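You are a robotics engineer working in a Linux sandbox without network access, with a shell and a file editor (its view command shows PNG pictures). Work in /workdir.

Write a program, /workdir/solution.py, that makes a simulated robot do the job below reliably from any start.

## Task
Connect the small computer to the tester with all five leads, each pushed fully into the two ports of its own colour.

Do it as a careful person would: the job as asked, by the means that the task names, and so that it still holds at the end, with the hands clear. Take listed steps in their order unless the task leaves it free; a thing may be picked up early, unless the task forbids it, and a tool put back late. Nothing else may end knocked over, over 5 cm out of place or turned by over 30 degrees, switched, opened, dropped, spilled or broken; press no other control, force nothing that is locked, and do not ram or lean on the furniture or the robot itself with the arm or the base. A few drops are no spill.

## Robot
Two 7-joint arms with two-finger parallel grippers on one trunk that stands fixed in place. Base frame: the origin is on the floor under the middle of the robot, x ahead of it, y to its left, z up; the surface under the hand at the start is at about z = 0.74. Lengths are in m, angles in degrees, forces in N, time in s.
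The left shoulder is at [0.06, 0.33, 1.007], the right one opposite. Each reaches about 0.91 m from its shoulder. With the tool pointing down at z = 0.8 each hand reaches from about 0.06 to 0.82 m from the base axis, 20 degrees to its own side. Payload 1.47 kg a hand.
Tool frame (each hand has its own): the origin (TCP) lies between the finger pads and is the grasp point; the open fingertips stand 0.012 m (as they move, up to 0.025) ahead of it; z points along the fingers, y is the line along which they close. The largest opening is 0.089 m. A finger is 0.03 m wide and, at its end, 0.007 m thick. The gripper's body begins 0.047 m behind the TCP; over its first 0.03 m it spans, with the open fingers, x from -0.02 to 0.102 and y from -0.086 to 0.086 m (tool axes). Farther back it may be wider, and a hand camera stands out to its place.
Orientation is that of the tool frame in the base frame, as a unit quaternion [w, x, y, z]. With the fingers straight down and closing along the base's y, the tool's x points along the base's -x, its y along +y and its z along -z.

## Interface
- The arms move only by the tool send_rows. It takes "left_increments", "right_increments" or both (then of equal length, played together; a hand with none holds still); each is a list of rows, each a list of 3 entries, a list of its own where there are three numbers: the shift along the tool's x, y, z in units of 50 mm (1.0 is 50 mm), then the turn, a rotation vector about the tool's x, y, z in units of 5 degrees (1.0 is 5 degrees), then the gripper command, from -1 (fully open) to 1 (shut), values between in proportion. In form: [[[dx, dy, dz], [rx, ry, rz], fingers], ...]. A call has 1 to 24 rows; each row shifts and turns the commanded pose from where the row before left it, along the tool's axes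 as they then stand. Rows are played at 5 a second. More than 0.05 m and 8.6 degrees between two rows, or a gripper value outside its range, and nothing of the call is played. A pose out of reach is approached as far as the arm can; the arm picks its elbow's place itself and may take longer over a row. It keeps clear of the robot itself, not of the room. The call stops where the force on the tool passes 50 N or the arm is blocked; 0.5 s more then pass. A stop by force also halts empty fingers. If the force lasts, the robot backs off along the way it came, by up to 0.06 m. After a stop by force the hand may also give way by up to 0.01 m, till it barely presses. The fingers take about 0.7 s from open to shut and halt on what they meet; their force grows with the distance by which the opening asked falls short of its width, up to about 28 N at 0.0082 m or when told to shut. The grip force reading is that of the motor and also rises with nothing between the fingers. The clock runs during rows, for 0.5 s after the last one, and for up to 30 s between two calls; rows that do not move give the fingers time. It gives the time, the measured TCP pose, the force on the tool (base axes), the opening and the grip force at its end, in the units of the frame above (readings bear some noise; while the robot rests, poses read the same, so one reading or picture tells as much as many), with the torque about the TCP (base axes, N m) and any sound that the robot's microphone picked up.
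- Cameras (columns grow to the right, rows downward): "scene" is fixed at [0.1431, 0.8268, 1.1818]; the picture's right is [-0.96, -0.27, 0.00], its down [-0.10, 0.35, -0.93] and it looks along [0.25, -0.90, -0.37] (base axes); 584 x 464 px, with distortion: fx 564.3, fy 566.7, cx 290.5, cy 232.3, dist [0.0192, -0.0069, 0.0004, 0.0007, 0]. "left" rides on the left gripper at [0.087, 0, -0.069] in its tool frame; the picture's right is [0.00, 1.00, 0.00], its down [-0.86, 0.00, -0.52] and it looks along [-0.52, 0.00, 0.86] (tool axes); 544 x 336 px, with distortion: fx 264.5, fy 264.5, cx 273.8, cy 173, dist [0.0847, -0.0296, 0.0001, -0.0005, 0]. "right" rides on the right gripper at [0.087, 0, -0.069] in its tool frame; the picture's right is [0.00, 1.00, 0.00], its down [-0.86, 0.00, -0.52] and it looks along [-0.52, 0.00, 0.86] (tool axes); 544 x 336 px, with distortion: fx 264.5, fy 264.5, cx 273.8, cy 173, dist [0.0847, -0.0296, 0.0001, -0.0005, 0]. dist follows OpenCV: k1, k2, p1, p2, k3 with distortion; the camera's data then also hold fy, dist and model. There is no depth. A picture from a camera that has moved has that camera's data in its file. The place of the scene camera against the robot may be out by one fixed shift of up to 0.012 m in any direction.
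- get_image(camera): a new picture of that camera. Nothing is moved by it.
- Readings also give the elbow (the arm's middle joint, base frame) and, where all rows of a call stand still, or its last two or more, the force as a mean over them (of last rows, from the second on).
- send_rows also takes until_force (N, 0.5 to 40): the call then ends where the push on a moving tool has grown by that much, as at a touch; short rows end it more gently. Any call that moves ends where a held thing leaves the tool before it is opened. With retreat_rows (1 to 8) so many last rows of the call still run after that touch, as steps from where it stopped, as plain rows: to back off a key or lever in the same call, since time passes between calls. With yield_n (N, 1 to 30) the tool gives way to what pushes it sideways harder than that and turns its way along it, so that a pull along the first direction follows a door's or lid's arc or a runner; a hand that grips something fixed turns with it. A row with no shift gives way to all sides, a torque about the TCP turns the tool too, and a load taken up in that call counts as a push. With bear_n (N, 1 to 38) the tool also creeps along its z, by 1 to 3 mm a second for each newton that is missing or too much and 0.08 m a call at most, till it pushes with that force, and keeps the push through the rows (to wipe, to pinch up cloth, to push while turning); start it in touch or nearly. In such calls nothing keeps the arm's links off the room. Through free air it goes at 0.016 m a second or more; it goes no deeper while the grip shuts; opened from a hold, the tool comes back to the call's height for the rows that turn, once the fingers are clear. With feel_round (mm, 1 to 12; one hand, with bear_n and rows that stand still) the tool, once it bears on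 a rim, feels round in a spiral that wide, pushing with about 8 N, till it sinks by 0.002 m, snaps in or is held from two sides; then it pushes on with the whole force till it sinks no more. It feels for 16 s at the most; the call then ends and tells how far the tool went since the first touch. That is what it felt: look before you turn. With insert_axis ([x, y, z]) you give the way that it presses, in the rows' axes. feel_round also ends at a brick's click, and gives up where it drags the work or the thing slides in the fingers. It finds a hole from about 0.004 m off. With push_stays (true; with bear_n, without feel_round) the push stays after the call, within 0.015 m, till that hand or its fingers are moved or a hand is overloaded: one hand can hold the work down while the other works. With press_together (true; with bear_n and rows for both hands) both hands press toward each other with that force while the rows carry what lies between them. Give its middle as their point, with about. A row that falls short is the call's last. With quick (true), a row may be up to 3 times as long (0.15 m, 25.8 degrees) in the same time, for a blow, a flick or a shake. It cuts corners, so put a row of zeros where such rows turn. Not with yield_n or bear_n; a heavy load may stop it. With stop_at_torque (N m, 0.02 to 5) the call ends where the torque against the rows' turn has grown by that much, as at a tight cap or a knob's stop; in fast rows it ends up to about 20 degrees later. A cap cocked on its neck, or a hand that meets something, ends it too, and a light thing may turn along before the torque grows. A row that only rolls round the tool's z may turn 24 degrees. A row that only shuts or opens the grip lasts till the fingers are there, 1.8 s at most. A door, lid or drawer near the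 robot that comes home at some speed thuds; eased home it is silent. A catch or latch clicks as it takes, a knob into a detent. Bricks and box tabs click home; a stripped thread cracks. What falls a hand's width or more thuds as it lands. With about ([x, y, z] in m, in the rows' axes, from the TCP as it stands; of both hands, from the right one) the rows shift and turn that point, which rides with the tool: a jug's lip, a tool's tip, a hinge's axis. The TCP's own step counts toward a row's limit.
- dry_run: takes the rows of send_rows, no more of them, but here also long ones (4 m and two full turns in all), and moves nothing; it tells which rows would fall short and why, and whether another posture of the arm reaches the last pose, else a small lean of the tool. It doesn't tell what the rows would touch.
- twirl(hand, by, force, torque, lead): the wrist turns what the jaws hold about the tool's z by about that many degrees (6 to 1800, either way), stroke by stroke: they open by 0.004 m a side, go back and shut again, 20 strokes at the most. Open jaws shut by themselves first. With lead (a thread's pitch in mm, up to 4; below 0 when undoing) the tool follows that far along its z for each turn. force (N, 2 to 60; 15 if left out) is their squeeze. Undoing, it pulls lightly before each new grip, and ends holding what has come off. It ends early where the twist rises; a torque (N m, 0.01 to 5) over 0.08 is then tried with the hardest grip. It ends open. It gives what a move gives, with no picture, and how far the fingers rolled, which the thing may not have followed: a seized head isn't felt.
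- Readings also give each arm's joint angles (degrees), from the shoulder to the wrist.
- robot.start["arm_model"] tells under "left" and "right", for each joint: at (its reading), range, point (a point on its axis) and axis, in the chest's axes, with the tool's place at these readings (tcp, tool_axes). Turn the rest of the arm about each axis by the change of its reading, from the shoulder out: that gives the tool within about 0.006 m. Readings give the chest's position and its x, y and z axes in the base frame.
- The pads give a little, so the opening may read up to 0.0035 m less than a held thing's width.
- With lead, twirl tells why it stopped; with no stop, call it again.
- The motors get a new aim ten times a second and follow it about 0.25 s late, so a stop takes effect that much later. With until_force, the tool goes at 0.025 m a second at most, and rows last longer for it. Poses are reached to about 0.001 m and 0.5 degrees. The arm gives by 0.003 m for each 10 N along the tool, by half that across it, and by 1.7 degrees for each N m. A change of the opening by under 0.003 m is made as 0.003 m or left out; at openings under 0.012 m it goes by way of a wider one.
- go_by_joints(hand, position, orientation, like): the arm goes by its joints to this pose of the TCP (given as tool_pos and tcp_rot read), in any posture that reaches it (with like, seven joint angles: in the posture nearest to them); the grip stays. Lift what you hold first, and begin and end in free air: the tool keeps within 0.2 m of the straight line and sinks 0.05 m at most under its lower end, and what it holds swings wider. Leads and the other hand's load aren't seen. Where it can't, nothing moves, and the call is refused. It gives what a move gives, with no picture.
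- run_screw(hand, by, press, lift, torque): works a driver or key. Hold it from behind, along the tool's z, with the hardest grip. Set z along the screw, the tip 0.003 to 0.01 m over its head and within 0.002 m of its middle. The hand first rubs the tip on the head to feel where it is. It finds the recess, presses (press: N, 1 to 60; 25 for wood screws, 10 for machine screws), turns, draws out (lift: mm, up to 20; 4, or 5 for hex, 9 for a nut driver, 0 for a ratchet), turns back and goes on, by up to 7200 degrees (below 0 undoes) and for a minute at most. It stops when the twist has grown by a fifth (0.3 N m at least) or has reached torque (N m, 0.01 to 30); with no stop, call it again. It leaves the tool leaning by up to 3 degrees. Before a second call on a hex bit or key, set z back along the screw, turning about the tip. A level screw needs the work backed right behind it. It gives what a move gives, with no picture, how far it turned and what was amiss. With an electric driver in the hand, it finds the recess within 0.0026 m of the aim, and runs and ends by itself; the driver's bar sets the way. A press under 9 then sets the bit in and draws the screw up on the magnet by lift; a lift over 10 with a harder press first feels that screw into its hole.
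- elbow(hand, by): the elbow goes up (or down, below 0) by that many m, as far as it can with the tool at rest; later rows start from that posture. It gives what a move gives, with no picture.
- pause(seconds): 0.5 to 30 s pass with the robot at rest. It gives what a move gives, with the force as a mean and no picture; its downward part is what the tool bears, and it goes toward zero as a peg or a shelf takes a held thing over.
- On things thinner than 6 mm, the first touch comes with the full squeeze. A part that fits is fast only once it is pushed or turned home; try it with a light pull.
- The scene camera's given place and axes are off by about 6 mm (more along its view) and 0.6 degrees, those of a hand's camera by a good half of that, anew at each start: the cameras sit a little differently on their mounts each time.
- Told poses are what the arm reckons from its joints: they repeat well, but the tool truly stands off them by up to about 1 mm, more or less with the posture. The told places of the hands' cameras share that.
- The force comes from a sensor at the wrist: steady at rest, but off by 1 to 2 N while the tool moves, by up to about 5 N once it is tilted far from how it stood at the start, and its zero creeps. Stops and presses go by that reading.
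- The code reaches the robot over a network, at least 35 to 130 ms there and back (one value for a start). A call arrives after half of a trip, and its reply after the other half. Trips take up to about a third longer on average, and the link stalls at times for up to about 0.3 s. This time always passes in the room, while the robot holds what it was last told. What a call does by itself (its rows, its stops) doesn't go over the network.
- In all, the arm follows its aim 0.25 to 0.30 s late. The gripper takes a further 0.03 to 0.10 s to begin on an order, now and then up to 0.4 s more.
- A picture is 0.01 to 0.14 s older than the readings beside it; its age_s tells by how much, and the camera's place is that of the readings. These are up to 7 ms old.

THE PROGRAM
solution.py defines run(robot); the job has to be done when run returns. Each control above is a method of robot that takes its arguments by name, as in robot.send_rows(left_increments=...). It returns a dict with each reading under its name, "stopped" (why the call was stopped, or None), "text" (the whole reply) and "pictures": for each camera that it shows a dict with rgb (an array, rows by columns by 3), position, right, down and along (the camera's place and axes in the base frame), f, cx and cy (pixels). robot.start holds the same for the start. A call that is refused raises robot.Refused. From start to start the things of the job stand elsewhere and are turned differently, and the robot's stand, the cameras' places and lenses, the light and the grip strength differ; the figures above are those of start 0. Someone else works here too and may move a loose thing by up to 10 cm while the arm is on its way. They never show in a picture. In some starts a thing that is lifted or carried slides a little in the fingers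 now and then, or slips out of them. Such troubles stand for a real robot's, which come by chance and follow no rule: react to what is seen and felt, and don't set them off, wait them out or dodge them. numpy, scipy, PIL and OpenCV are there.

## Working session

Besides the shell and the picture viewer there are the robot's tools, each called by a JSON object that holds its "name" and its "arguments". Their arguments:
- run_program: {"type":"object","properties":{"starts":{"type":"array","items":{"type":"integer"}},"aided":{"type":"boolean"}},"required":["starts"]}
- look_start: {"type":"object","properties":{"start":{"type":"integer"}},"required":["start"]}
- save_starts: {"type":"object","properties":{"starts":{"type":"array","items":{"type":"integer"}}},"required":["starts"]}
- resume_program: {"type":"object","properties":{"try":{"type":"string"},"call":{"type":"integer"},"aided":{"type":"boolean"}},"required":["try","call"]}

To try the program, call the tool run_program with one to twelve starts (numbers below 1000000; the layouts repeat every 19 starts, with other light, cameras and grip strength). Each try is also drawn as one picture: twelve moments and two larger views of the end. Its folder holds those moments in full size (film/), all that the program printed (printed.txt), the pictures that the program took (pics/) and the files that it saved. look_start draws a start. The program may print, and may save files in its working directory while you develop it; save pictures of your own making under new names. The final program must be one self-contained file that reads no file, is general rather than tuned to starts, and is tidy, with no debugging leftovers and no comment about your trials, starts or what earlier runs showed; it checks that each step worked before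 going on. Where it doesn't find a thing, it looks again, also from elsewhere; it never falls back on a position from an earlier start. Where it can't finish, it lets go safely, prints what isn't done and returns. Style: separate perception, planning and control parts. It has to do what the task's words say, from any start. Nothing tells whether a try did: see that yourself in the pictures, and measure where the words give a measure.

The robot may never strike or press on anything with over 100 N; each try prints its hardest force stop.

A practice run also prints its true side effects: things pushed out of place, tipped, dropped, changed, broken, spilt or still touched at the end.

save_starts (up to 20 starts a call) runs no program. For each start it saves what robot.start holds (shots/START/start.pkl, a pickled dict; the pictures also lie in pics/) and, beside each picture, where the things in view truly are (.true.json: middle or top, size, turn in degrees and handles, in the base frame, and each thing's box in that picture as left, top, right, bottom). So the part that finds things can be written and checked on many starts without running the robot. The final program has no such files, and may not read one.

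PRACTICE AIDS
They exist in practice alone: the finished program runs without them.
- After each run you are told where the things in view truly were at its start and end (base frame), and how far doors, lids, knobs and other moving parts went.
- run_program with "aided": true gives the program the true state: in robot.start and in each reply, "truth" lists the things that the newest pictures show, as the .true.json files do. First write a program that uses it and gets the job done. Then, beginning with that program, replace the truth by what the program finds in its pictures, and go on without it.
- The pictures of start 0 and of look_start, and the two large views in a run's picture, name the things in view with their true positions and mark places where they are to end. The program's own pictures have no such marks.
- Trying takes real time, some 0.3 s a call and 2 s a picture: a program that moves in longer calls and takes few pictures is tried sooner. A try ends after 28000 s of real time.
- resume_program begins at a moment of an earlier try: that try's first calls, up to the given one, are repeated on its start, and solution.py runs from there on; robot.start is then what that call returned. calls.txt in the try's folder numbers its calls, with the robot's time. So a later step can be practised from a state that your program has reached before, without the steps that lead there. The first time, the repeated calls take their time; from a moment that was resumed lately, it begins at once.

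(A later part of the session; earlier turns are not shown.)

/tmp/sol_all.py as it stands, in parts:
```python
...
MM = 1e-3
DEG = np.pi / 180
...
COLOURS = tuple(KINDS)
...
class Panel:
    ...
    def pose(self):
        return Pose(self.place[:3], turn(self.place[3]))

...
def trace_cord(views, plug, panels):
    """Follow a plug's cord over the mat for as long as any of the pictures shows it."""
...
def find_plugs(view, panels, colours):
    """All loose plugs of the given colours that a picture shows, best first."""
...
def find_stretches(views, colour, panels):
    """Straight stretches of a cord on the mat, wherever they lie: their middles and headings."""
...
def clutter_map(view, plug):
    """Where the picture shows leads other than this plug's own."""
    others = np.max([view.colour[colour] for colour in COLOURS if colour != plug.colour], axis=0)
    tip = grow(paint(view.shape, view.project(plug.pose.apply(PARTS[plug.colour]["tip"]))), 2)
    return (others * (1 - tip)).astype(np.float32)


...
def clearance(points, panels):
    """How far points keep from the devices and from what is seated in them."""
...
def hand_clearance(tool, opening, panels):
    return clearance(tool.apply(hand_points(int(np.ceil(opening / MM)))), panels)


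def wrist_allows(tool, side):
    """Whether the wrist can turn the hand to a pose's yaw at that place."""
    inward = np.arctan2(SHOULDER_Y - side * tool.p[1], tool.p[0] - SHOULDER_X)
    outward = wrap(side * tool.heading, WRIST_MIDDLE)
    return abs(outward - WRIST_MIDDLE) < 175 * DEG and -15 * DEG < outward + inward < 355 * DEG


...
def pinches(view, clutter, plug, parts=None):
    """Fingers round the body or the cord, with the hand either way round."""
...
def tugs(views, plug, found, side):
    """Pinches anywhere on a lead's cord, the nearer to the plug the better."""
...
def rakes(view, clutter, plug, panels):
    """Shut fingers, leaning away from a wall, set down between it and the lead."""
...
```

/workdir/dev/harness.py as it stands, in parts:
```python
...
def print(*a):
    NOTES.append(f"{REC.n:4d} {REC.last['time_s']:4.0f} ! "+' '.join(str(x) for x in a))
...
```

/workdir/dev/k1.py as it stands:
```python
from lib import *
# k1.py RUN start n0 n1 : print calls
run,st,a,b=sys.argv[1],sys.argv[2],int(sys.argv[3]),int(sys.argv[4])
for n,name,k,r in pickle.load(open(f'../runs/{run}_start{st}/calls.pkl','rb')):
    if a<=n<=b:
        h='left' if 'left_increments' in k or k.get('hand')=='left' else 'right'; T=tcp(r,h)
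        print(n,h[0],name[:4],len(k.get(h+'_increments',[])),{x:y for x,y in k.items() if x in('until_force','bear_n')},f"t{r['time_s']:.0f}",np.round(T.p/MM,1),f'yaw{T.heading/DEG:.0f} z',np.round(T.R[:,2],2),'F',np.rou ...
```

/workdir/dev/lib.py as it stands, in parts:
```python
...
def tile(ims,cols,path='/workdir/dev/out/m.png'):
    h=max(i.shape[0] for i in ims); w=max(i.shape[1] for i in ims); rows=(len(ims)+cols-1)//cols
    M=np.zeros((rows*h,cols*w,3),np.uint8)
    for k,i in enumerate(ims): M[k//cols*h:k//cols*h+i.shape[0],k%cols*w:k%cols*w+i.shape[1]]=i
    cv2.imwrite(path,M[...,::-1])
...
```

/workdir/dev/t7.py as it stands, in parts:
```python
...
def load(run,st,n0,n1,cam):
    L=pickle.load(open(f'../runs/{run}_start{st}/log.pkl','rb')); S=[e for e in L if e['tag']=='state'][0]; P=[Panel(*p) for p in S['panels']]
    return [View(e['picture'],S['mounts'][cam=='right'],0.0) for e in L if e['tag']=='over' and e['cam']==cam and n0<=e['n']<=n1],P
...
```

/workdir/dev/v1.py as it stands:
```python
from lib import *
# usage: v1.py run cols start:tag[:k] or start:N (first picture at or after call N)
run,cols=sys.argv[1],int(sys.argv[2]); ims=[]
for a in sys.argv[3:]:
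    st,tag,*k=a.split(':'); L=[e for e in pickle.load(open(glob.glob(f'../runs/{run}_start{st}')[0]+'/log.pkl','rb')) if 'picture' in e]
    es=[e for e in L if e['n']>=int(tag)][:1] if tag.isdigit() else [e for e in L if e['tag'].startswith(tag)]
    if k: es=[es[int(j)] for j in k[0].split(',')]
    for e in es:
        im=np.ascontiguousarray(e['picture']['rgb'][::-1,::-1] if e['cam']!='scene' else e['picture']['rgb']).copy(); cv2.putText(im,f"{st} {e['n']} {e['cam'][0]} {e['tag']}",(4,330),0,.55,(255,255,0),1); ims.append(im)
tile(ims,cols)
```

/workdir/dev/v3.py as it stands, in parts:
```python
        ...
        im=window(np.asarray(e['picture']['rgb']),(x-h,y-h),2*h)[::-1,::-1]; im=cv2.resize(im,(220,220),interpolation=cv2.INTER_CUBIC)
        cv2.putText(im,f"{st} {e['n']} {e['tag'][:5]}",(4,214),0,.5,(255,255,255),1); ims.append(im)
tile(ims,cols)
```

View /workdir/dev/out/m.png

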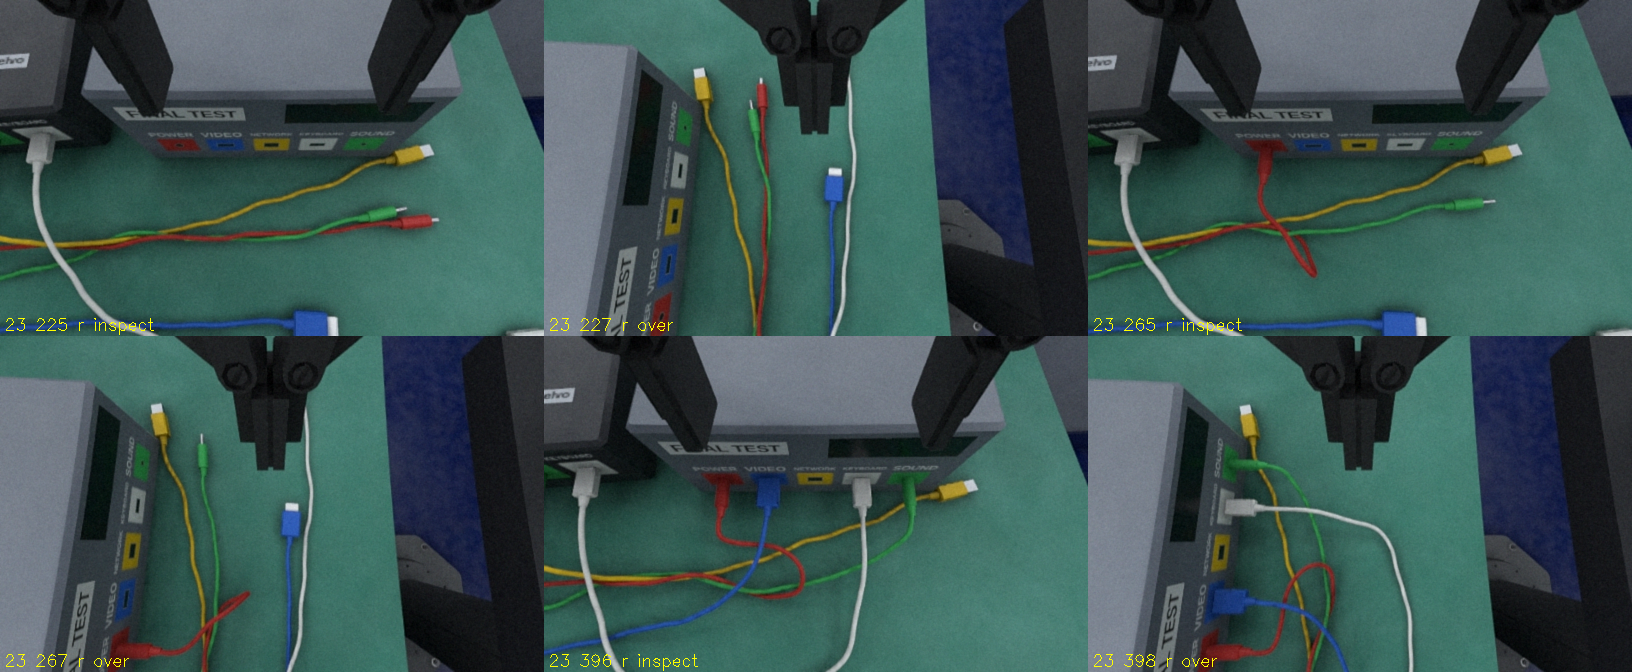

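```bash
cd /workdir/dev && cat t7.py lib.py | head -80; cat ../src/d_plug.py
```

```text
from lib import *
def load(run,st,n0,n1,cam):
    L=pickle.load(open(f'../runs/{run}_start{st}/log.pkl','rb')); S=[e for e in L if e['tag']=='state'][0]; P=[Panel(*p) for p in S['panels']]
    return [View(e['picture'],S['mounts'][cam=='right'],0.0) for e in L if e['tag']=='over' and e['cam']==cam and n0<=e['n']<=n1],P
if __name__=='__main__':
  ims=[]
  for st,n0,n1,colour,seated in ((17,638,649,'blue',{'red','white','green'}),(4,626,630,'yellow',{'red','white','green','blue'})):
    V,P=load('017',st,n0,n1,'right'); P[1].seated=seated; t=time.time()
    found=find_stretches(V,colour,P); far=P[0].port(colour).p
    pl=[p for v in V for p in find_plugs(v,P,[colour])]
    plug=pl[0] if pl else Plug(colour,lying_pose(max((m for m,_ in found),key=lambda p:np.linalg.norm(p-far)),0))
    g=cheapest(tugs(V,plug,found,-1),-1,P,[]); print(len(V),len(found),plug.middle,g and (g.cost,g.tool.p,g.tool.heading/DEG,tug_end(g.tool,plug,P).p),time.time()-t)
    v=V[2] if st==17 else V[0]; im=np.ascontiguousarray(v.rgb.astype(np.uint8))
    for m,h in found:
        a,b=v.project([m-.012*turn(h)[:,0],m+.012*turn(h)[:,0]]).astype(int); cv2.line(im,tuple(a),tuple(b),(255,0,255),1)
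    ims.append(im[::-1,::-1])
  tile(ims,2)
import glob, pickle, json, time, sys
src=''.join(open(f).read() for f in sorted(glob.glob('/workdir/src/*.py')))
open('/tmp/sol_all.py','w').write(src)
sys.path.insert(0,'/tmp')
from sol_all import *
np.set_printoptions(precision=2,suppress=True,linewidth=170)
def start(i): return pickle.load(open(f'/workdir/shots/{i}/start.pkl','rb'))
def truth(i):
    th={}
    for f in glob.glob(f'/workdir/shots/{i}/pics/*.true.json'):
        for t in json.load(open(f))['things']: th[(t['name'],tuple(t['centre']))]=t
    return list(th.values())
def tile(ims,cols,path='/workdir/dev/out/m.png'):
    h=max(i.shape[0] for i in ims); w=max(i.shape[1] for i in ims); rows=(len(ims)+cols-1)//cols
    M=np.zeros((rows*h,cols*w,3),np.uint8)
    for k,i in enumerate(ims): M[k//cols*h:k//cols*h+i.shape[0],k%cols*w:k%cols*w+i.shape[1]]=i
    cv2.imwrite(path,M[...,::-1])
def tcp(r,h):
    w,x,y,z=r[h+'_tcp_rot']; return Pose(np.array(r[h+'_tool_pos']),Rotation.from_quat([x,y,z,w]).as_matrix())
def surveys():
    out={}
    for d in glob.glob('/workdir/runs/00[89]_*')+glob.glob('/workdir/runs/010_*'):
        L=pickle.load(open(d+'/log.pkl','rb'))
        if L[-1]['tag']=='state': out[int(d.split('start')[1])]=L
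    return dict(sorted(out.items()))
def overlay(v,rgb,items,centre,half=36,sc=6,gamma=1):
    c=np.round(v.project(centre)).astype(int)-half
    im=window((255*(np.asarray(rgb)/255)**gamma).astype(np.uint8),c,2*half); im=cv2.resize(im,None,fx=sc,fy=sc,interpolation=cv2.INTER_CUBIC)
    for colour,pose,col in items:
        for part in ('body','boot','tip'):
            q=(v.project(pose.apply(PARTS[colour][part]))-c+.5)*sc-.5
            cv2.polylines(im,[cv2.convexHull(np.round(q).astype(np.int32))],True,col,1)
    return im
def true_pose(x):
    k=KINDS[x['name'].split()[0]]
    return Pose(np.array(x['centre'],float),turn((x['yaw']+90)*DEG)).advanced(x=(BODY_LENGTH-k.tip_length)/2)
# ---- Plugs -------------------------------------------------------------------

LIKELY_SCORE, SURE_SCORE = 0.55, 0.85
SEATED_GAP = 2.8 * MM


def section(x, width, height, is_round):
    """The corners of a plug's cross-section at x."""
    if is_round:
        angles = np.arange(20) * np.pi / 10
        y, z = np.cos(angles) * width / 2, np.sin(angles) * height / 2
    else:
        bevel = min(0.8 * MM, height / 12)
        y = np.outer([1, -1, 1, -1], [width / 2, width / 2 - bevel]).ravel()
        z = np.outer([1, 1, -1, -1], [height / 2 - bevel, height / 2]).ravel()
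    return np.c_[np.full(len(y), x), y, z]


def plug_parts(kind):
    """The corners of the convex parts of a plug, in its frame."""
    def piece(is_round, *sections):
        return np.vstack([section(x, width, height, is_round) for x, width, height in sections])

    edge, back, boot_end = 0.6 * MM, -BODY_LENGTH, -BODY_LENGTH - BOOT_LENGTH
    full, bevelled = (kind.width, kind.height), (kind.width - 2 * edge, kind.height - 2 * edge)
    tip = (kind.tip_width, kind.tip_height)
    return {
        "body": piece(kind.is_round, (0.0, *bevelled), (-edge, *full),
                      (back + edge, *full), (back, *bevelled)),
        "boot": piece(True, (back, 7.6 * MM, 7.6 * MM), (boot_end, 5.2 * MM, 5.2 * MM)),
        "cord": piece(True, (boot_end, kind.cord, kind.cord),
                      (boot_end - 7 * MM, kind.cord + 3 * MM, kind.cord + 3 * MM)),
        "tip": piece(kind.is_round, (0.0, *tip), (kind.tip_length - MM, *tip),
                     (kind.tip_length, tip[0] - 1.5 * MM, tip[1] - 1.5 * MM)),
    }


PARTS = {colour: plug_parts(kind) for colour, kind in KINDS.items()}


def paint(shape, *outlines):
    """A mask of the convex hulls of sets of pixel positions."""
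    mask = np.zeros(shape, np.uint8)
    for pixels in outlines:
        hull = cv2.convexHull(np.round(np.asarray(pixels) * 16).astype(np.int32))
        cv2.fillConvexPoly(mask, hull, 1, cv2.LINE_8, 4)
    return mask


def grow(mask, pixels):
    size = 2 * int(round(pixels)) + 1
    return cv2.dilate(mask, cv2.getStructuringElement(cv2.MORPH_ELLIPSE, (size, size)))


def solids_mask(view, solids):
    """Where the picture shows convex solids, each given by its corners."""
    shares = np.linspace(0, 1, 7)[:, None, None, None]
    outlines = []
    for corners in solids:
        if len(corners) <= 8:
            corners = (corners[:, None] * shares + corners[None] * (1 - shares)).reshape(-1, 3)
        ahead = corners[(corners - view.camera.p) @ view.camera.R[:, 2] > 0.02]
        if len(ahead):
            outlines.append(view.project(ahead))
    return paint(view.shape, *outlines)


def hidden_mask(view, panels, margin=2):
    """Where the devices, the plugs in them or the hand's own fingers hide the mat."""
    solids = [view.tool.apply(corners) for corners in finger_solids(view.opening)]
    for panel in panels:
        solids.append(panel.pose.apply(box_corners(*panel.case())))
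        solids += [panel.port(colour).apply(np.r_[PARTS[colour]["body"], PARTS[colour]["boot"]])
                   for colour in panel.seated]
    return grow(solids_mask(view, solids), margin)


def window(image, corner, size):
    """A square cut from an image, zero where it leaves the image."""
    shift = np.float32([[1, 0, -corner[0]], [0, 1, -corner[1]]])
    return cv2.warpAffine(image, shift, (size, size), flags=cv2.INTER_NEAREST)


def match_plug(view, colour, poses, reach, hidden):
    """Slide the outline of a plug in each pose over the picture by up to reach pixels.

    The body and the boot have to show the plug's colour, the ring round them
    must not, and the tip has to be of metal. Returns the best score (about 1
    for a clear plug), its pose and its shift in pixels.
    """
    middle = Plug(colour, poses[0]).middle
    scale = view.pixels_per_metre(middle)
    half = int(min(36 * MM * scale, 110))
    corner = np.round(view.project(middle)).astype(int) - half
    size = 2 * half + 1
    own, metal = (window((image * (1 - hidden)).astype(np.float32), corner - reach, size + 2 * reach)
                  for image in (view.colour[colour], view.metal))

    def mean(mask):
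        return mask.astype(np.float32) / max(int(mask.sum()), 1)

    best = (-np.inf, poses[0], np.zeros(2))
    for pose in poses:
        body, boot, cord, tip = (
            paint((size, size), view.project(pose.apply(PARTS[colour][name])) - corner)
            for name in ("body", "boot", "cord", "tip"))
        whole = body | boot | (tip if colour == "white" else 0)
        ring = grow(whole, max(3.5 * MM * scale, 3)) & ~grow(whole | cord, 1) & 1
        front = ring & grow(tip, 3 * MM * scale)
        inner = cv2.erode(body, np.ones((2, 2), np.uint8)) & ~tip & 1
        stalk = (boot | cord) & ~body & 1
        shape = 0.8 * mean(inner) + 0.25 * mean(stalk) - mean(ring) - 0.4 * mean(front)
        score = (cv2.matchTemplate(own, shape, cv2.TM_CCORR)
                 + cv2.matchTemplate(metal, 0.15 * mean(tip & ~body & 1), cv2.TM_CCORR))
        _, top, _, place = cv2.minMaxLoc(score)
        if top > best[0]:
            best = (top, pose, np.array(place, float) - reach)
    return best


def outline_points(view, colour, pose, part, hidden_by):
    """Points along a part's outline: in the plug's frame, as pixels, and their normals."""
    corners = PARTS[colour][part]
    pixels = view.project(pose.apply(corners))
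    hull = cv2.convexHull(pixels.astype(np.float32), returnPoints=False).ravel()
    ends = np.r_[hull, hull[0]]
    sides = np.diff(pixels[ends], axis=0)
    lengths = np.linalg.norm(sides, axis=1) + 1e-9
    walked = np.r_[0, np.cumsum(lengths)]
    stops = np.arange(0.5, walked[-1], 1.3)
    side = np.searchsorted(walked, stops) - 1
    share = ((stops - walked[side]) / lengths[side])[:, None]
    points = corners[ends[side]] * (1 - share) + corners[ends[side + 1]] * share
    places = pixels[ends[side]] + sides[side] * share
    normals = sides[side, ::-1] * [1, -1] / lengths[side, None]
    normals *= np.sign(((places - pixels.mean(axis=0)) * normals).sum(axis=1, keepdims=True))
    keep = np.ones(len(points), bool)
    for name in hidden_by:
        cover = cv2.convexHull(view.project(pose.apply(PARTS[colour][name])).astype(np.float32))
        keep &= [cv2.pointPolygonTest(cover, tuple(place), True) < -1.0 for place in places]
    return points[keep], places[keep], normals[keep]


def displaced(pose, change):
    """A plug's pose after a shift and a turn about its middle, both in its own axes."""
    pivot = np.array([-BODY_LENGTH / 2, 0.0, 0.0])
    spin = turn(change[5], change[4], change[3])
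    return pose @ Pose(pivot - spin @ pivot + change[:3], spin)


def fit_plug(view, colour, expected, spread, hidden, start=0.0):
    """Refine a plug's pose on the edges of its outline.

    spread tells how far the plug may be off the expected pose, in the order of
    `displaced`. Returns that change and the share of the outline that agrees.
    """
    own = np.maximum(view.colour[colour], view.metal) if colour == "white" else view.colour[colour]
    parts = (("body", ("boot", "cord", "tip"), own), ("boot", ("body", "cord"), own),
             ("tip", ("body",), view.metal))
    change, agreeing = np.zeros(6) + start, 0.0
    for reach in (5, 4, 3, 2):
        pose, edges, tried = displaced(expected, change), [], 0
        for part, hidden_by, inside in parts:
            points, pixels, normals = outline_points(view, colour, pose, part, hidden_by)
            offsets, good = find_edges(view, inside.astype(np.float32), pixels, normals, reach)
            pixels = pixels + np.where(good, offsets, 0)[:, None] * normals
            shown = sample(hidden, pixels) == 0
            edges.append(np.c_[points, pixels, normals][good & shown])
            tried += shown.sum()
        edges = np.vstack(edges)
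        if len(edges) < 8:
            return change, 0.0

        def misfit(values):
            return edge_misfit(view, displaced(expected, values), view.camera, edges)

        change = robust_fit(misfit, change, 0.0, spread, reach / 4)
        agreeing = (abs(misfit(change)) < 1.0).sum() / tried
    return change, agreeing


def lying_pose(middle, yaw):
    return Pose(np.asarray(middle, float), turn(yaw)).advanced(x=BODY_LENGTH / 2)


def trace_cord(views, plug, panels):
    """Follow a plug's cord over the mat for as long as any of the pictures shows it."""
    maps = [(view.colour[plug.colour] * (1 - hidden_mask(view, panels, 0))).astype(np.float32)
            for view in views]
    step = 5 * MM
    point = plug.pose.apply([-BODY_LENGTH - BOOT_LENGTH, 0.0, 0.0])
    point[2] = TABLE_Z + plug.kind.cord / 2
    heading, points = plug.pose.heading + np.pi, [point]
    bends, lengths = np.arange(-32, 33, 4) * DEG, np.arange(1, 21, 1.5) * MM
    while len(points) * step < CORD_LENGTH:
        ways = np.c_[np.cos(heading + bends), np.sin(heading + bends), 0 * bends]
        rays = points[-1] + ways[:, None] * lengths[:, None]
        seen = np.max([sample(own, view.project(rays)).mean(axis=1)
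                       for view, own in zip(views, maps)], axis=0)
        best = (seen - 0.2 * abs(bends)).argmax()
        if seen[best] < 0.22:
            break
        heading += bends[best]
        points.append(points[-1] + step * ways[best])
    return np.array(points)


def locate_on_mat(view, colour, middle, yaws, reach, hidden):
    """The plug that lies on the mat near a point, at about one of the given yaws."""
    score, pose, shift = match_plug(view, colour, [lying_pose(middle, yaw) for yaw in yaws],
                                    int(reach * view.pixels_per_metre(middle)), hidden)
    middle = view.on_plane(view.project(middle) + shift, middle[2])[0]
    plug = Plug(colour, lying_pose(middle, pose.heading), score)
    if score > 0.45:
        spread = np.array([4 * MM, 4 * MM, 0.05 * MM, 0.1 * DEG, 0.1 * DEG, 10 * DEG])
        change, agreeing = fit_plug(view, colour, plug.pose, spread, hidden)
        if agreeing > 0.25:
            plug.pose = displaced(plug.pose, change)
            plug.pose = lying_pose(plug.middle, plug.pose.heading)
            plug.score = max(score, match_plug(view, colour, [plug.pose], 1, hidden)[0])
    return plug


def find_plugs(view, panels, colours):
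    """All loose plugs of the given colours that a picture shows, best first."""
    hidden = hidden_mask(view, panels)
    scale = view.pixels_per_metre(view.on_plane(view.centre, TABLE_Z)[0])
    near_mat = cv2.blur(view.mat.astype(np.float32), (41, 41)) > 0.2
    plugs = []
    for colour in colours:
        kind, own = KINDS[colour], (view.colour[colour] * (1 - hidden)).astype(np.float32)
        thick = cv2.GaussianBlur(own, (0, 0), 0.33 * kind.width * scale)
        wide = cv2.GaussianBlur(own, (0, 0), 25 * MM * scale)
        peaks = (thick > 0.5) & (wide < 0.4) & (thick == cv2.dilate(thick, np.ones((11, 11))))
        peaks &= near_mat
        spots = np.argwhere(peaks)[np.argsort(-thick[peaks])][:6, ::-1]
        tried, found = [], []
        for middle in view.on_plane(spots, TABLE_Z + kind.height / 2) if len(spots) else []:
            if any(np.linalg.norm(middle - other) < 16 * MM for other in tried):
                continue
            plug = locate_on_mat(view, colour, middle, np.arange(0, 360, 15) * DEG, 11 * MM, hidden)
            tried.append(plug.middle)
            ends = view.project(plug.pose.apply([[0.0, 0, 0], [-BODY_LENGTH - BOOT_LENGTH, 0, 0]]))
            if (plug.score > LIKELY_SCORE and view.contains(ends, 3).all()
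                    and (sample(hidden, ends) == 0).all()):
                found.append(plug)
        plugs += found
    return sorted(plugs, key=lambda plug: -plug.score)


def find_stretches(views, colour, panels):
    """Straight stretches of a cord on the mat, wherever they lie: their middles and headings."""
    cell, (x, y) = 1.25 * MM, np.mean([panel.place[:2] for panel in panels], axis=0)
    xs, ys = np.arange(x - 0.3, x + 0.1, cell), np.arange(y - 0.45, y + 0.45, cell)
    cells = grid(xs, ys, [TABLE_Z + KINDS[colour].cord / 2]).reshape(len(xs), len(ys), 3)
    own, mat = np.ones(cells.shape[:2], np.float32), np.zeros(cells.shape[:2], np.float32)
    for view in views:
        pixels = view.project(cells)
        shown = view.contains(pixels, 2) & (sample(hidden_mask(view, panels), pixels) == 0)
        own = np.minimum(own, np.where(shown, sample(view.colour[colour].astype(np.float32), pixels), 1))
        mat = np.maximum(mat, np.where(shown, sample(view.mat.astype(np.float32), pixels), -1))
        own[shown & (own == 1)] = 0.99
    own = np.where(own < 1, own, 0) * (cv2.blur(mat, (31, 31)) > 0.55)
    headings, lines = np.arange(0, 180, 10) * DEG, []
    for heading in headings:
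        reach = np.round(13 * np.array([np.sin(heading), np.cos(heading)])).astype(int)
        kernel = cv2.line(np.zeros((27, 27), np.float32), tuple(13 - reach), tuple(13 + reach), 1)
        lines.append(cv2.filter2D(cv2.blur(own, (3, 3)), -1, kernel / kernel.sum()))
    best = np.max(lines, axis=0)
    peaks = (best > 0.4) & (best == cv2.dilate(best, np.ones((9, 9), np.uint8)))
    return list(zip(cells[peaks], headings[np.argmax(lines, axis=0)[peaks]]))


def clutter_map(view, plug):
    """Where the picture shows leads other than this plug's own."""
    others = np.max([view.colour[colour] for colour in COLOURS if colour != plug.colour], axis=0)
    tip = grow(paint(view.shape, view.project(plug.pose.apply(PARTS[plug.colour]["tip"]))), 2)
    return (others * (1 - tip)).astype(np.float32)


def room_map(views, colour, panels, cells):
    """How far each cell of a level grid is from anything but bare mat and the given lead."""
    blocked, seen = np.zeros(cells.shape[:2], bool), np.zeros(cells.shape[:2], bool)
    for view in views:
        pixels = view.project(cells)
        shown = view.contains(pixels, 2) & (sample(hidden_mask(view, panels), pixels) == 0)
        free = np.maximum(view.mat, grow((view.colour[colour] > 0.3).astype(np.uint8), 3))
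        others = np.max([view.colour[other] for other in COLOURS if other != colour], axis=0)
        blocked |= shown & (sample((free - others).astype(np.float32), pixels) < 0.1)
        seen |= shown
    spacing = np.linalg.norm(cells[0, 1] - cells[0, 0])
    return cv2.distanceTransform((seen & ~blocked).astype(np.uint8), cv2.DIST_L2, 3) * spacing


def port_gap(view, panel, colour):
    """How far a plug stands out of its port, told by where its body ends; infinite if there is none."""
    own = view.grey * ramp(view.light, 0.6, 0.85) if colour == "white" else view.colour[colour]
    xs, ys = np.arange(-18, -52, -0.5) * MM, np.linspace(-0.6, 0.6, 15) * KINDS[colour].width
    points = panel.port(colour).apply(grid(xs, ys, [0.0])).reshape(len(xs), len(ys), 3)
    widths = 1.2 * sample(own.astype(np.float32), view.project(points)).mean(axis=1)
    if widths[:16].mean() < 0.6:
        return np.inf
    return -xs[4 + np.argmax(widths[:-8] - widths[8:])] - BODY_LENGTH - 1 * MM
```

```bash
cd /workdir/dev && cat > t8.py <<'E'
from t7 import *
for n0,n1,seated in ((226,230,set()),(266,270,{'red'}),(397,401,{'red','white','green','blue'})):
    V,P=load('021',23,n0,n1,'right'); P[1].seated=seated; P[0].seated=set(COLOURS); print(P[1].place,P[1].height)
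    pl=sorted([(p,v) for v in V for p in find_plugs(v,P,['yellow'])],key=lambda a:-a[0].score); plug,v=pl[0]; plug.cord=trace_cord(V,plug,P)
    print(plug.middle,plug.pose.heading/DEG,len(plug.cord),[round(clearance(p[None],P)/MM) for p in plug.cord[:40:2]])
    cl=clutter_map(v,plug)
    for name,gs in (('rake',list(rakes(v,cl,plug,P))),('pinch',list(pinches(v,cl,plug))),('tug',list(tugs(V,plug,find_stretches(V,'yellow',P),-1)))):
        c=[(min(hand_clearance(p,g.opening,P) for p in (g.landing,g.tool))/MM,wrist_allows(g.landing,-1),g.cost) for g in gs]
        c=np.array(c); ok=c[c[:,1]>0]; print(name,len(c),len(ok),ok[np.argsort(-ok[:,0])[:3]].tolist() if len(ok) else None)
E
python t8.py
```

```text
[ 0.57 -0.2   0.78 -0.03] 0.122
[ 0.56 -0.33  0.75] -78.35447410927299 48 [6, 7, 11, 15, 20, 25, 29, 32, 34, 37, 40, 43, 45, 47, 50, 54, 58, 62, 65, 67]
rake 360 360 [[-0.5173205363047106, 1.0, 113.8], [-0.5173205363047106, 1.0, 133.8], [-1.5930265664711452, 1.0, 115.2]]
pinch 104 104 [[12.451774328333665, 1.0, 212.0], [12.451774328333665, 1.0, 232.0], [11.543671919978514, 1.0, 209.0]]
tug 18 18 [[7.928401037070376, 1.0, 227.14224517406006], [7.928401037070376, 1.0, 238.06116957278033], [6.46132854894943, 1.0, 191.96580210581703]]
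[ 0.57 -0.2   0.78 -0.03] 0.122
[ 0.56 -0.33  0.75] -77.84127399212038 44 [7, 8, 11, 16, 21, 26, 30, 33, 35, 38, 40, 43, 45, 47, 49, 52, 45, 35, 26, 17]
rake 360 360 [[0.6000097432330431, 1.0, 113.8], [0.6000097432330431, 1.0, 133.8], [-0.8358037587515854, 1.0, 109.3]]
pinch 96 96 [[2.7844481530867324, 1.0, 123.0], [0.46265844690251967, 1.0, 191.0], [0.46265844690251967, 1.0, 211.0]]
tug 16 16 [[-10.02944502877312, 1.0, 138.85887346504904], [-10.02944502877312, 1.0, 158.85887346504904], [-14.324899960253545, 1.0, 130.6176810394544]]
[ 0.57 -0.2   0.78 -0.03] 0.122
[ 0.56 -0.34  0.75] -77.22181117754758 47 [7, 8, 7, -2, 0, 9, 12, 3, -2, 1, 10, 20, 29, 29, 20, 13, 17, 21, 25, 27]
rake 360 360 [[-1.425727241930963, 1.0, 115.2], [-1.425727241930963, 1.0, 95.2], [-1.808276458842517, 1.0, 110.7]]
pinch 102 102 [[2.7844481530867324, 1.0, 123.0], [0.24725744171746888, 1.0, 333.07739040255547], [0.24725744171746888, 1.0, 339.8351181447506]]
tug 12 12 [[-1.005256767143206, 1.0, 258.65295245208347], [-1.005256767143206, 1.0, 265.0616704196533], [-8.01019416199078, 1.0, 176.36945900816676]]
```

```bash
cd /workdir/dev && sed -n 1,16p ../runs/021_start19/notes.txt | cut -c1-110; python k1.py 021 19 18 47 120 | sed -E "s/ z \[[^]]*\]//; s/ T \[[^]]*\]//"; python v1.py 021 3 19:15 19:17 19:39 19:41 19:120 19:275
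```

```text
   7   11 l calibrated 0.92
  14   23 r calibrated 0.95
  18   30 r PEEL green cost 96 [ 584. -284.]
  23   42 r pinch w 10.5
  42   81 r PEEL green cost 148 [ 530. -277.]
  46   91 r short 9.2
  46   91 ! something is in the way at the green plug
  53  103 r PEEL green cost 211 [ 530. -277.]
  56  109 r short 9.3
  56  109 ! something is in the way at the green plug
  62  117 r PEEL green cost 207 [ 530. -277.]
  65  122 r short 8.3
  65  122 ! something is in the way at the green plug
  71  130 r PEEL green cost 286 [ 529. -277.]
  75  140 r short 8.0
  75  140 ! something is in the way at the green plug
19 r send 24 {} t37 [ 604.6 -349.   874.6] yaw104 F [0.5 0.1 0.2] w20.0 
20 r send 2 {} t38 [ 603.3 -349.1  836.3] yaw104 F [0.1 0.2 0.3] w20.0 
21 r send 3 {} t39 [ 603.6 -349.7  786.3] yaw104 F [ 0.  -0.4  0.1] w20.0 
22 r send 8 {'until_force': 4} t41 [ 603.3 -349.1  766.2] yaw104 F [ 0.1 -0.2  0.3] w20.0 
23 r send 1 {} t42 [ 603.4 -349.1  766.3] yaw104 F [ 0.2 -0.4  0.3] w10.5 
24 l send 16 {} t46 [ 497.2 -143.   868.6] yaw-6 F [-0.2  0.4  0.3] w0.0 
25 l send 7 {'until_force': 5} t48 [ 513.4 -145.3  868.5] yaw-6 F [-0.1 -0.3  0.2] w0.0 stopped in row 6 (left hand): the force on the tool changed by as much as was asked; the commanded pose now lies on the 
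26 l send 2 {} t49 [ 513.8 -144.8  869.8] yaw-6 F [-5.4  2.9 -0.1] w0.0 
27 r send 20 {'until_force': 15} t53 [ 537.8 -316.9  796.6] yaw103 F [ 7.9  0.2 -7.6] w10.5 
28 r send 4 {'until_force': 15} t55 [ 528.6 -317.8  802.5] yaw104 F [ 7.4  1.6 -9.1] w10.5 
29 r send 4 {'until_force': 15} t56 [ 519.5 -319.7  810.5] yaw104 F [ 8.   1.7 -8.8] w10.5 
30 r send 4 {'until_force': 15} t58 [ 510.  -321.7  818.1] yaw104 F [ 7.6  1.9 -8.2] w10.5 
31 r send 4 {'until_force': 15} t59 [ 499.5 -324.3  829. ] yaw104 F [0.1 0.  0. ] w10.8 
32 r send 4 {'until_force': 15} t61 [ 492.  -324.1  832.9] yaw104 F [  9.5   5.3 -11.3] w10.8 
33 r send 4 {'until_force': 15} t62 [ 482.9 -325.8  841.8] yaw104 F [ 5.5  3.8 -5.7] w11.6 
34 r send 4 {'until_force': 15} t64 [ 471.9 -329.8  851.3] yaw104 F [0.  0.2 0. ] w0.0 stopped in row 4 (right hand): the held thing left the tool; the commanded pose is now the measured one
35 r send 2 {} t65 [ 475.7 -329.1  851. ] yaw104 F [ 0.2 -0.3  0. ] w0.0 
36 l send 7 {} t67 [ 490.4 -142.1  866.6] yaw-6 F [0.1 0.  0. ] w0.0 
37 l send 17 {} t71 [ 379.1  420.8 1001.1] yaw30 F [ 0.  -0.1  0. ] w0.0 
38 r send 6 {} t73 [ 475.9 -329.1  911.7] yaw104 F [ 0.1  0.  -0.2] w0.0 
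39 r send 24 {} t78 [ 393.  -199.   939.4] yaw-90 F [-0.5  0.2  0.4] w0.0 
41 r send 7 {} t81 [ 369.5 -419.   939.6] yaw-90 F [-0.6  0.6  0.1] w0.0 
43 r send 24 {} t87 [ 497.  -348.7  912.6] yaw92 F [0.2 0.  0.2] w20.0 
44 r send 3 {} t88 [ 497.  -348.9  836.5] yaw93 F [0.3 0.  0.1] w20.0 
45 r send 3 {} t89 [ 496.5 -349.1  786.7] yaw93 F [ 0.2 -0.1  0.2] w20.0 
46 r send 8 {'until_force': 4} t91 [ 497.  -348.6  775.5] yaw93 F [ 0.2 -0.2  0.5] w20.0 stopped in row 5 (right hand): the force on the tool changed by as much as was asked; the commanded pose now lies on the
47 r send 9 {} t93 [ 496.1 -348.4  912.9] yaw93 F [0.  0.  0.1] w20.0 
```

View /workdir/dev/out/m.png

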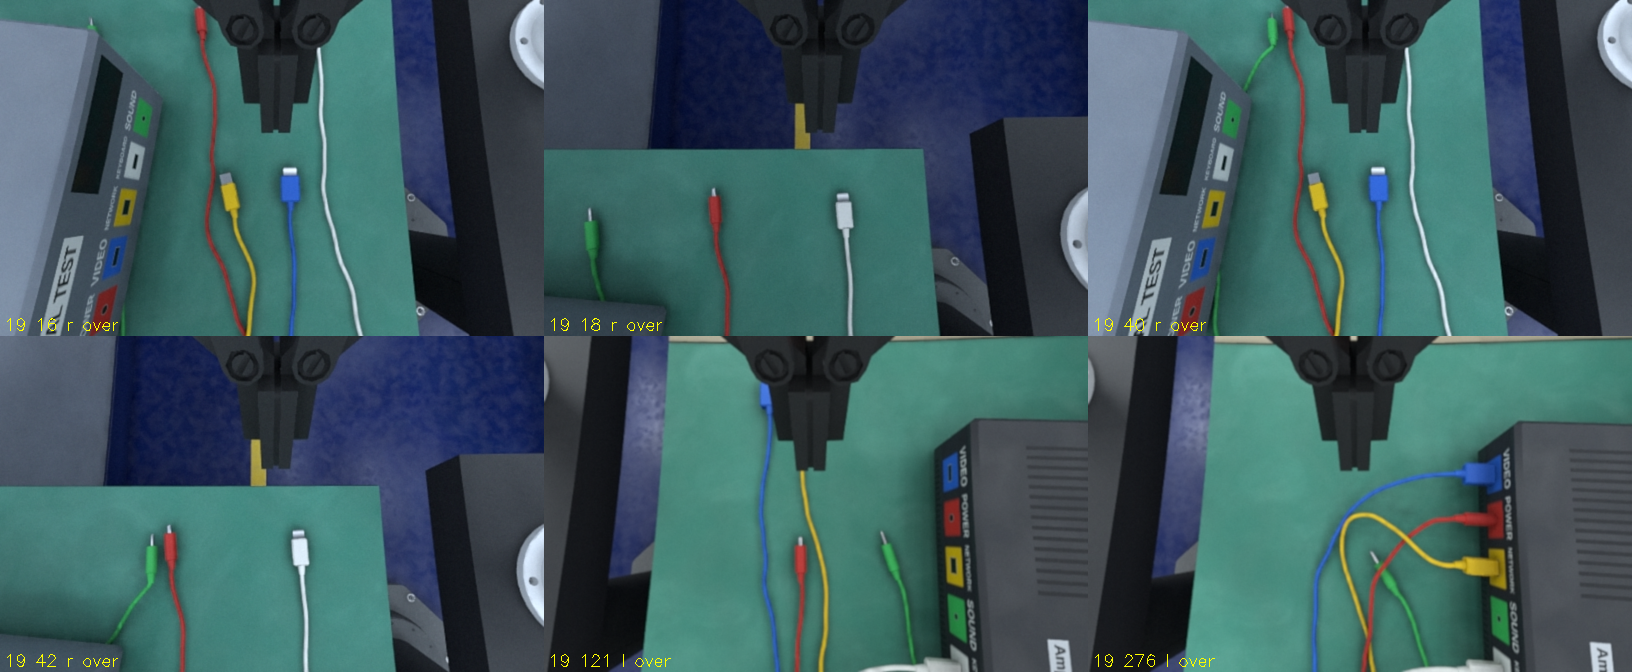

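```bash
cd /workdir/dev && grep -E "DO|STUCK|home|ROLLED|felt|turned" ../runs/021_start32/notes.txt | sed -n 12,40p | cut -c1-100; python - <<'E'
from lib import *
ims=[]
for st,ns in ((32,(272,336,414,557)),(36,(180,245))):
    L=[e for e in pickle.load(open(f'../runs/021_start{st}/log.pkl','rb')) if e['tag'].startswith('AB')]
    for n in ns:
        e=[e for e in L if e['n']>=n][1]; im=e['picture']['rgb'][::-1,::-1][0:150,200:345]
        im=cv2.resize(np.ascontiguousarray(im),None,fx=2.6,fy=2.6,interpolation=cv2.INTER_CUBIC); cv2.putText(im,f"{st} {e['n']}",(4,380),0,.7,(255,255,0),1); ims.append(im)
tile(ims,3)
E
```

```text
 253  408 r ROLLED blue 21.6
 262  433 r felt 4.7 [-0.99 -2.96 -0.43] [ 0.12 -3.81 -1.79] [6.2, 20.4, 19.7, 98.6, 12.8, 76.2, -39
 265  440 r felt 14.0 [ 0.09 -0.84  0.15] [ 0.06 -2.47 -0.29] [-3.6, 22.7, 31.0, 98.3, 8.7, 75.1, -1
 271  446 r turned 0 tip 14.0 -> 20.0
 291  477 r STUCK [-7.9  0.8  0.1] [-23.  -1.   2.]
 313  519 r DO blue square cost 0 slide 0 at [ 360. -140.] -83
 317  525 r ROLLED blue 20.0
 326  549 r felt 4.4 [ 0.1  -0.16 -0.07] [-0.07 -0.33  0.07] [-10.9, 24.2, 40.1, 98.6, 5.0, 75.0, -3
 329  555 r felt 14.0 [-0.01 -0.55 -0.33] [ 0.22 -2.76  0.1 ] [-23.1, 30.1, 56.2, 99.1, -4.0, 74.4, 
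 335  561 r turned 0 tip 14.0 -> 20.0
 356  593 r home [ 0.4 -0.4  0.1] [-12.  -1.   0.]
 375  620 r DO white square cost 0 slide 0 at [ 323. -152.] -84
 395  652 r home [-0.3 -0.3 -0.6] [-10.  -0.   0.]
 414  679 r DO yellow square cost 5 slide 0 at [ 390. -301.] -79
 439  717 r STUCK [-6.7  0.2  2.3] [-22.  -0.   1.]
 459  738 r STUCK [ 6.4 -0.2  8.6] [-23.   0.   4.]
 476  775 r DO red square cost 0 slide 0 at [ 385. -264.] -94
 500  814 r home [ 2.3 -0.4 -0.3] [-14.  -1.   1.]
 517  837 r DO yellow rake cost 91 slide 70 at [ 497. -164.] -42
 534  871 r DO yellow square cost 0 slide 0 at [ 453. -144.] -48
 538  877 r ROLLED yellow 13.5
 546  898 r felt 13.5 [ 0.76  0.33 -0.07] [-0.4   0.81 -0.41] [-10.0, 36.7, 52.3, 89.0, -6.5, 77.3, 
 549  904 r felt 8.1 [ 0.38 -0.94  0.06] [ 1.25 -2.67  0.  ] [-18.9, 47.8, 69.4, 88.4, -21.6, 80.1, 
 557  916 r turned 90 tip 8.3 -> 14.3
 578  949 r STUCK [-5.8  0.2 -2.1] [-21.  -1.   2.]
 589  961 r home [-0.7 -0.2 -2.6] [-14.  -0.   0.]
 606  986 r DO green square cost 0 slide 0 at [ 431. -266.] -79
 627 1016 r home [0.5 0.3 0.4] [-10.   1.   0.]
```

View /workdir/dev/out/m.png

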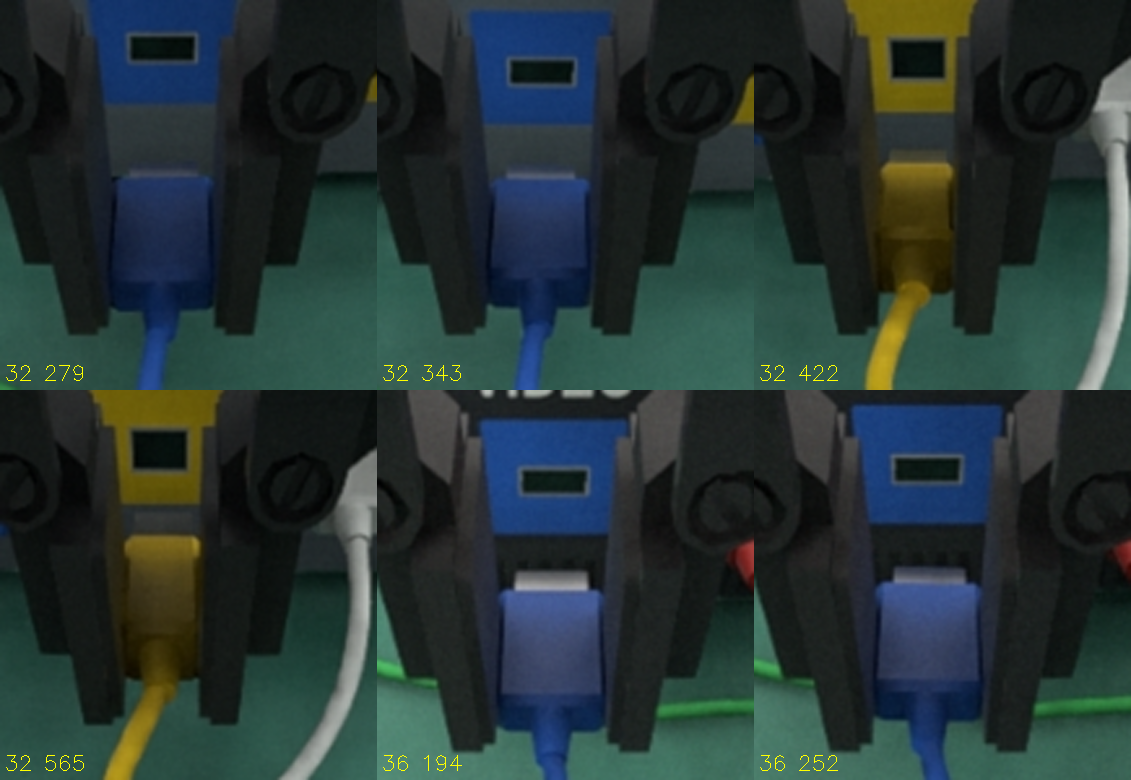

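```bash
cd /workdir/dev && cat ../src/b_view.py | sed -n 1,110p; grep -n "def sight_port" -A14 ../src/h_job.py; ls src_013; grep -n "def fit_held\|def held_\|def measure_held\|def .*in_hand" -A22 src_013/*.py | head -60
```

```text
# ==============================================================================
# Perception
# ==============================================================================

def sample(image, pixels):
    """Bilinear samples of an image at pixel positions; zero outside of it."""
    flat = np.asarray(pixels, np.float32).reshape(-1, 2)
    padded = np.zeros(((len(flat) // 256 + 1) * 256, 2), np.float32)
    padded[:len(flat)] = flat
    values = cv2.remap(image, padded.reshape(-1, 256, 2), None, cv2.INTER_LINEAR)
    values = values.reshape((-1,) + image.shape[2:])[:len(flat)]
    return values.reshape(np.shape(pixels)[:-1] + image.shape[2:])


class View:
    """A hand camera's picture, with its geometry and its colours classified.

    mount is the camera's offset from its told place: a shift and a rotation
    vector, both in the camera's axes.
    """

    def __init__(self, picture, mount, opening=MAX_OPENING):
        self.opening = opening
        self.rgb = cv2.GaussianBlur(np.asarray(picture["rgb"], np.float32), (0, 0), 0.6)
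        self.shape = self.rgb.shape[:2]
        self.focal = np.array([picture["f"], picture.get("fy", picture["f"])])
        self.centre = np.array([picture["cx"], picture["cy"]])
        self.distortion = np.asarray(picture.get("dist", np.zeros(5)), float)
        u, _, v = np.linalg.svd(np.array([picture[k] for k in ("right", "down", "along")]).T)
        self.told = Pose(np.asarray(picture["position"], float), u @ v)
        self.tool = self.told @ CAMERA_IN_TOOL.inverse()
        self.camera = self.mounted(mount)
        self._classify()

    def mounted(self, mount):
        return self.told @ Pose(mount[:3], Rotation.from_rotvec(mount[3:]).as_matrix())

    def _classify(self):
        """Colours are judged against the mat's, which cancels cast and exposure."""
        logs = np.log(self.rgb + 4)
        few = logs[::3, ::3].reshape(-1, 3)
        redness, blueness = few[:, 0] - few[:, 1], few[:, 2] - few[:, 1]
        is_mat = (redness < -0.3) & (abs(blueness + 0.12) < 0.22) & (few[:, 1] > 3.8)
        mat = np.median(few[is_mat], axis=0) if is_mat.sum() > 200 else np.log([70, 120, 106])
        logs = logs - mat.astype(np.float32)
        a, b = logs[..., 0] - logs[..., 1], logs[..., 2] - logs[..., 1]
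        self.light = np.exp(logs[..., 1])
        lit = ramp(self.rgb.max(axis=-1), 14, 30)
        self.grey = ramp(np.hypot(a - 0.52, b - 0.13), 0.32, 0.2)
        self.mat = ramp(np.hypot(0.5 * (a - 0.03), b), 0.19, 0.11) * lit
        self.metal = (1 - self.mat) * self.grey * ramp(self.light, 0.3, 0.5)
        self.colour = {
            "red": ramp(a, 0.68, 1.1) * ramp(abs(b - 0.05), 0.45, 0.3) * lit,
            "yellow": ramp(b, -0.25, -0.7) * ramp(a, 0.15, 0.4) * lit,
            "green": ramp(b, -0.1, -0.3) * ramp(a, 0.2, 0.03) * lit,
            "blue": ramp(b, 0.27, 0.55) * ramp(a, 0.36, 0.2) * lit,
            "white": self.grey * ramp(self.light, 1.05, 1.4),
        }

    def project(self, points, camera=None):
        camera = camera or self.camera
        local = (np.asarray(points) - camera.p) @ camera.R
        xy = np.clip(local[..., :2] / np.maximum(local[..., 2:], 1e-3), -1.4, 1.4)
        x, y = xy[..., 0], xy[..., 1]
        k1, k2, p1, p2, k3 = self.distortion
        r2 = x * x + y * y
        scale = 1 + r2 * (k1 + r2 * (k2 + r2 * k3))
        bent = np.stack([x * scale + 2 * p1 * x * y + p2 * (r2 + 2 * x * x),
                         y * scale + p1 * (r2 + 2 * y * y) + 2 * p2 * x * y], -1)
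        return bent * self.focal + self.centre

    def on_plane(self, pixels, z):
        """The points at height z that the pixels show."""
        bent = (np.asarray(pixels, float).reshape(-1, 1, 2) - self.centre) / self.focal
        xy = cv2.undistortPoints(bent, np.eye(3), self.distortion).reshape(-1, 2)
        rays = np.c_[xy, np.ones(len(xy))] @ self.camera.R.T
        return self.camera.p + rays * (z - self.camera.p[2]) / np.minimum(rays[:, 2:], -1e-3)

    def contains(self, pixels, margin=1.0):
        limit = np.array(self.shape[::-1]) - 1 - margin
        return ((pixels >= margin) & (pixels <= limit)).all(axis=-1)

    def pixels_per_metre(self, point):
        return self.focal[0] / ((point - self.camera.p) @ self.camera.R[:, 2])


def find_edges(view, inside, pixels, normals, reach):
    """Along each normal, find where the map `inside` ends.

    Returns the offsets in pixels, set on the steepest change of colour, and
    whether an edge was found.
    """
    step = 0.25
    offsets = np.arange(-reach - 2, reach + 2 + step, step)
    lines = pixels[:, None] + offsets[None, :, None] * normals[:, None]
    rgb, member = sample(view.rgb, lines), sample(inside, lines)
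    slope = np.linalg.norm(rgb[:, 10:-6] - rgb[:, 6:-10], axis=-1)
    drop = np.clip(member[:, :-16] - member[:, 16:], 0.0, 0.6)
    rows = np.arange(len(pixels))
    best = np.clip((slope * drop).argmax(axis=1), 1, slope.shape[1] - 2)
    near = np.exp(-0.5 * ((np.arange(slope.shape[1]) - best[:, None]) * step / 1.2) ** 2)
    weight = near * slope ** 3 + 1e-9
    found = (weight * offsets[8:-8]).sum(axis=1) / weight.sum(axis=1)
    good = (drop[rows, best] > 0.35) & (slope[rows, best] > 3.5) & (abs(found) < reach - 0.3)
    return found, good & view.contains(pixels + found[:, None] * normals, 3)


176:    def sight_port(self, colour):
177-        self.arm.robot.tag = "AB " + colour  #DEV
178-        place = track_panel(self.arm.look(), self.panel, PANEL_EDGES)
179-        if place is not None and np.linalg.norm(place[:2] - self.panel.place[:2]) > 2.5 * MM: note(self, "panel moved", (place - self.panel.place) * [1e3, 1e3, 1e3, 57.3])  #DEV
180-        if place is not None:
181-            self.panel.place = place
182-        else: note(self, "panel unseen")  #DEV
183-        return self.panel.port(colour)
184-
185-    # ---- Handling leads on the mat -------------------------------------------
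186-
187-    def reach(self, grasp):
188-        """Land the fingers on the mat and slide them to where the grasp ends."""
189-        arm, above = self.arm, grasp.landing.advanced(z=-0.07)
190-        self.tried[grasp.plug.colour].append(grasp)
a_head.py
b_view.py
c_panel.py
d_plug.py
e_plan.py
g_arm.py
h_job.py
src_013/e_plan.py:236:def centred_in_hand(tool, plug):
src_013/e_plan.py-237-    """A plug's pose in the tool frame, once the fingers have closed on it."""
src_013/e_plan.py-238-    held = tool.inverse() @ plug.pose
src_013/e_plan.py-239-    ahead = held.R[:, 0] * [1, 0, 1] / np.hypot(held.R[0, 0], held.R[2, 0])
src_013/e_plan.py-240-    across = np.array([0.0, 1.0, 0.0])
src_013/e_plan.py-241-    return Pose(held.p * [1, 0, 1], np.c_[ahead, across, np.cross(ahead, across)])
src_013/e_plan.py-242-
src_013/e_plan.py-243-
src_013/e_plan.py-244-# ---- Order and places --------------------------------------------------------
src_013/e_plan.py-245-
src_013/e_plan.py-246-def is_own_end(plug, side, panels):
src_013/e_plan.py-247-    """Whether a plug is the end of its lead that belongs on the given side."""
src_013/e_plan.py-248-    if any(plug.colour in panel.seated for panel in panels):
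src_013/e_plan.py-249-        return True
src_013/e_plan.py-250-    between_devices = np.mean([panel.place[1] for panel in panels])
src_013/e_plan.py-251-    return side * (plug.middle[1] - between_devices + 0.15 * np.sin(plug.pose.heading)) > 0
src_013/e_plan.py-252-
src_013/e_plan.py-253-
src_013/e_plan.py-254-def in_the_way(points, port, side):
src_013/e_plan.py-255-    """How deep points lie in the area that the cords from the inner ports will cover."""
src_013/e_plan.py-256-    local = port.inverse().apply(points)
src_013/e_plan.py-257-    return np.minimum(-side * local[..., 1], local[..., 0] + 0.2)
src_013/e_plan.py-258-
```

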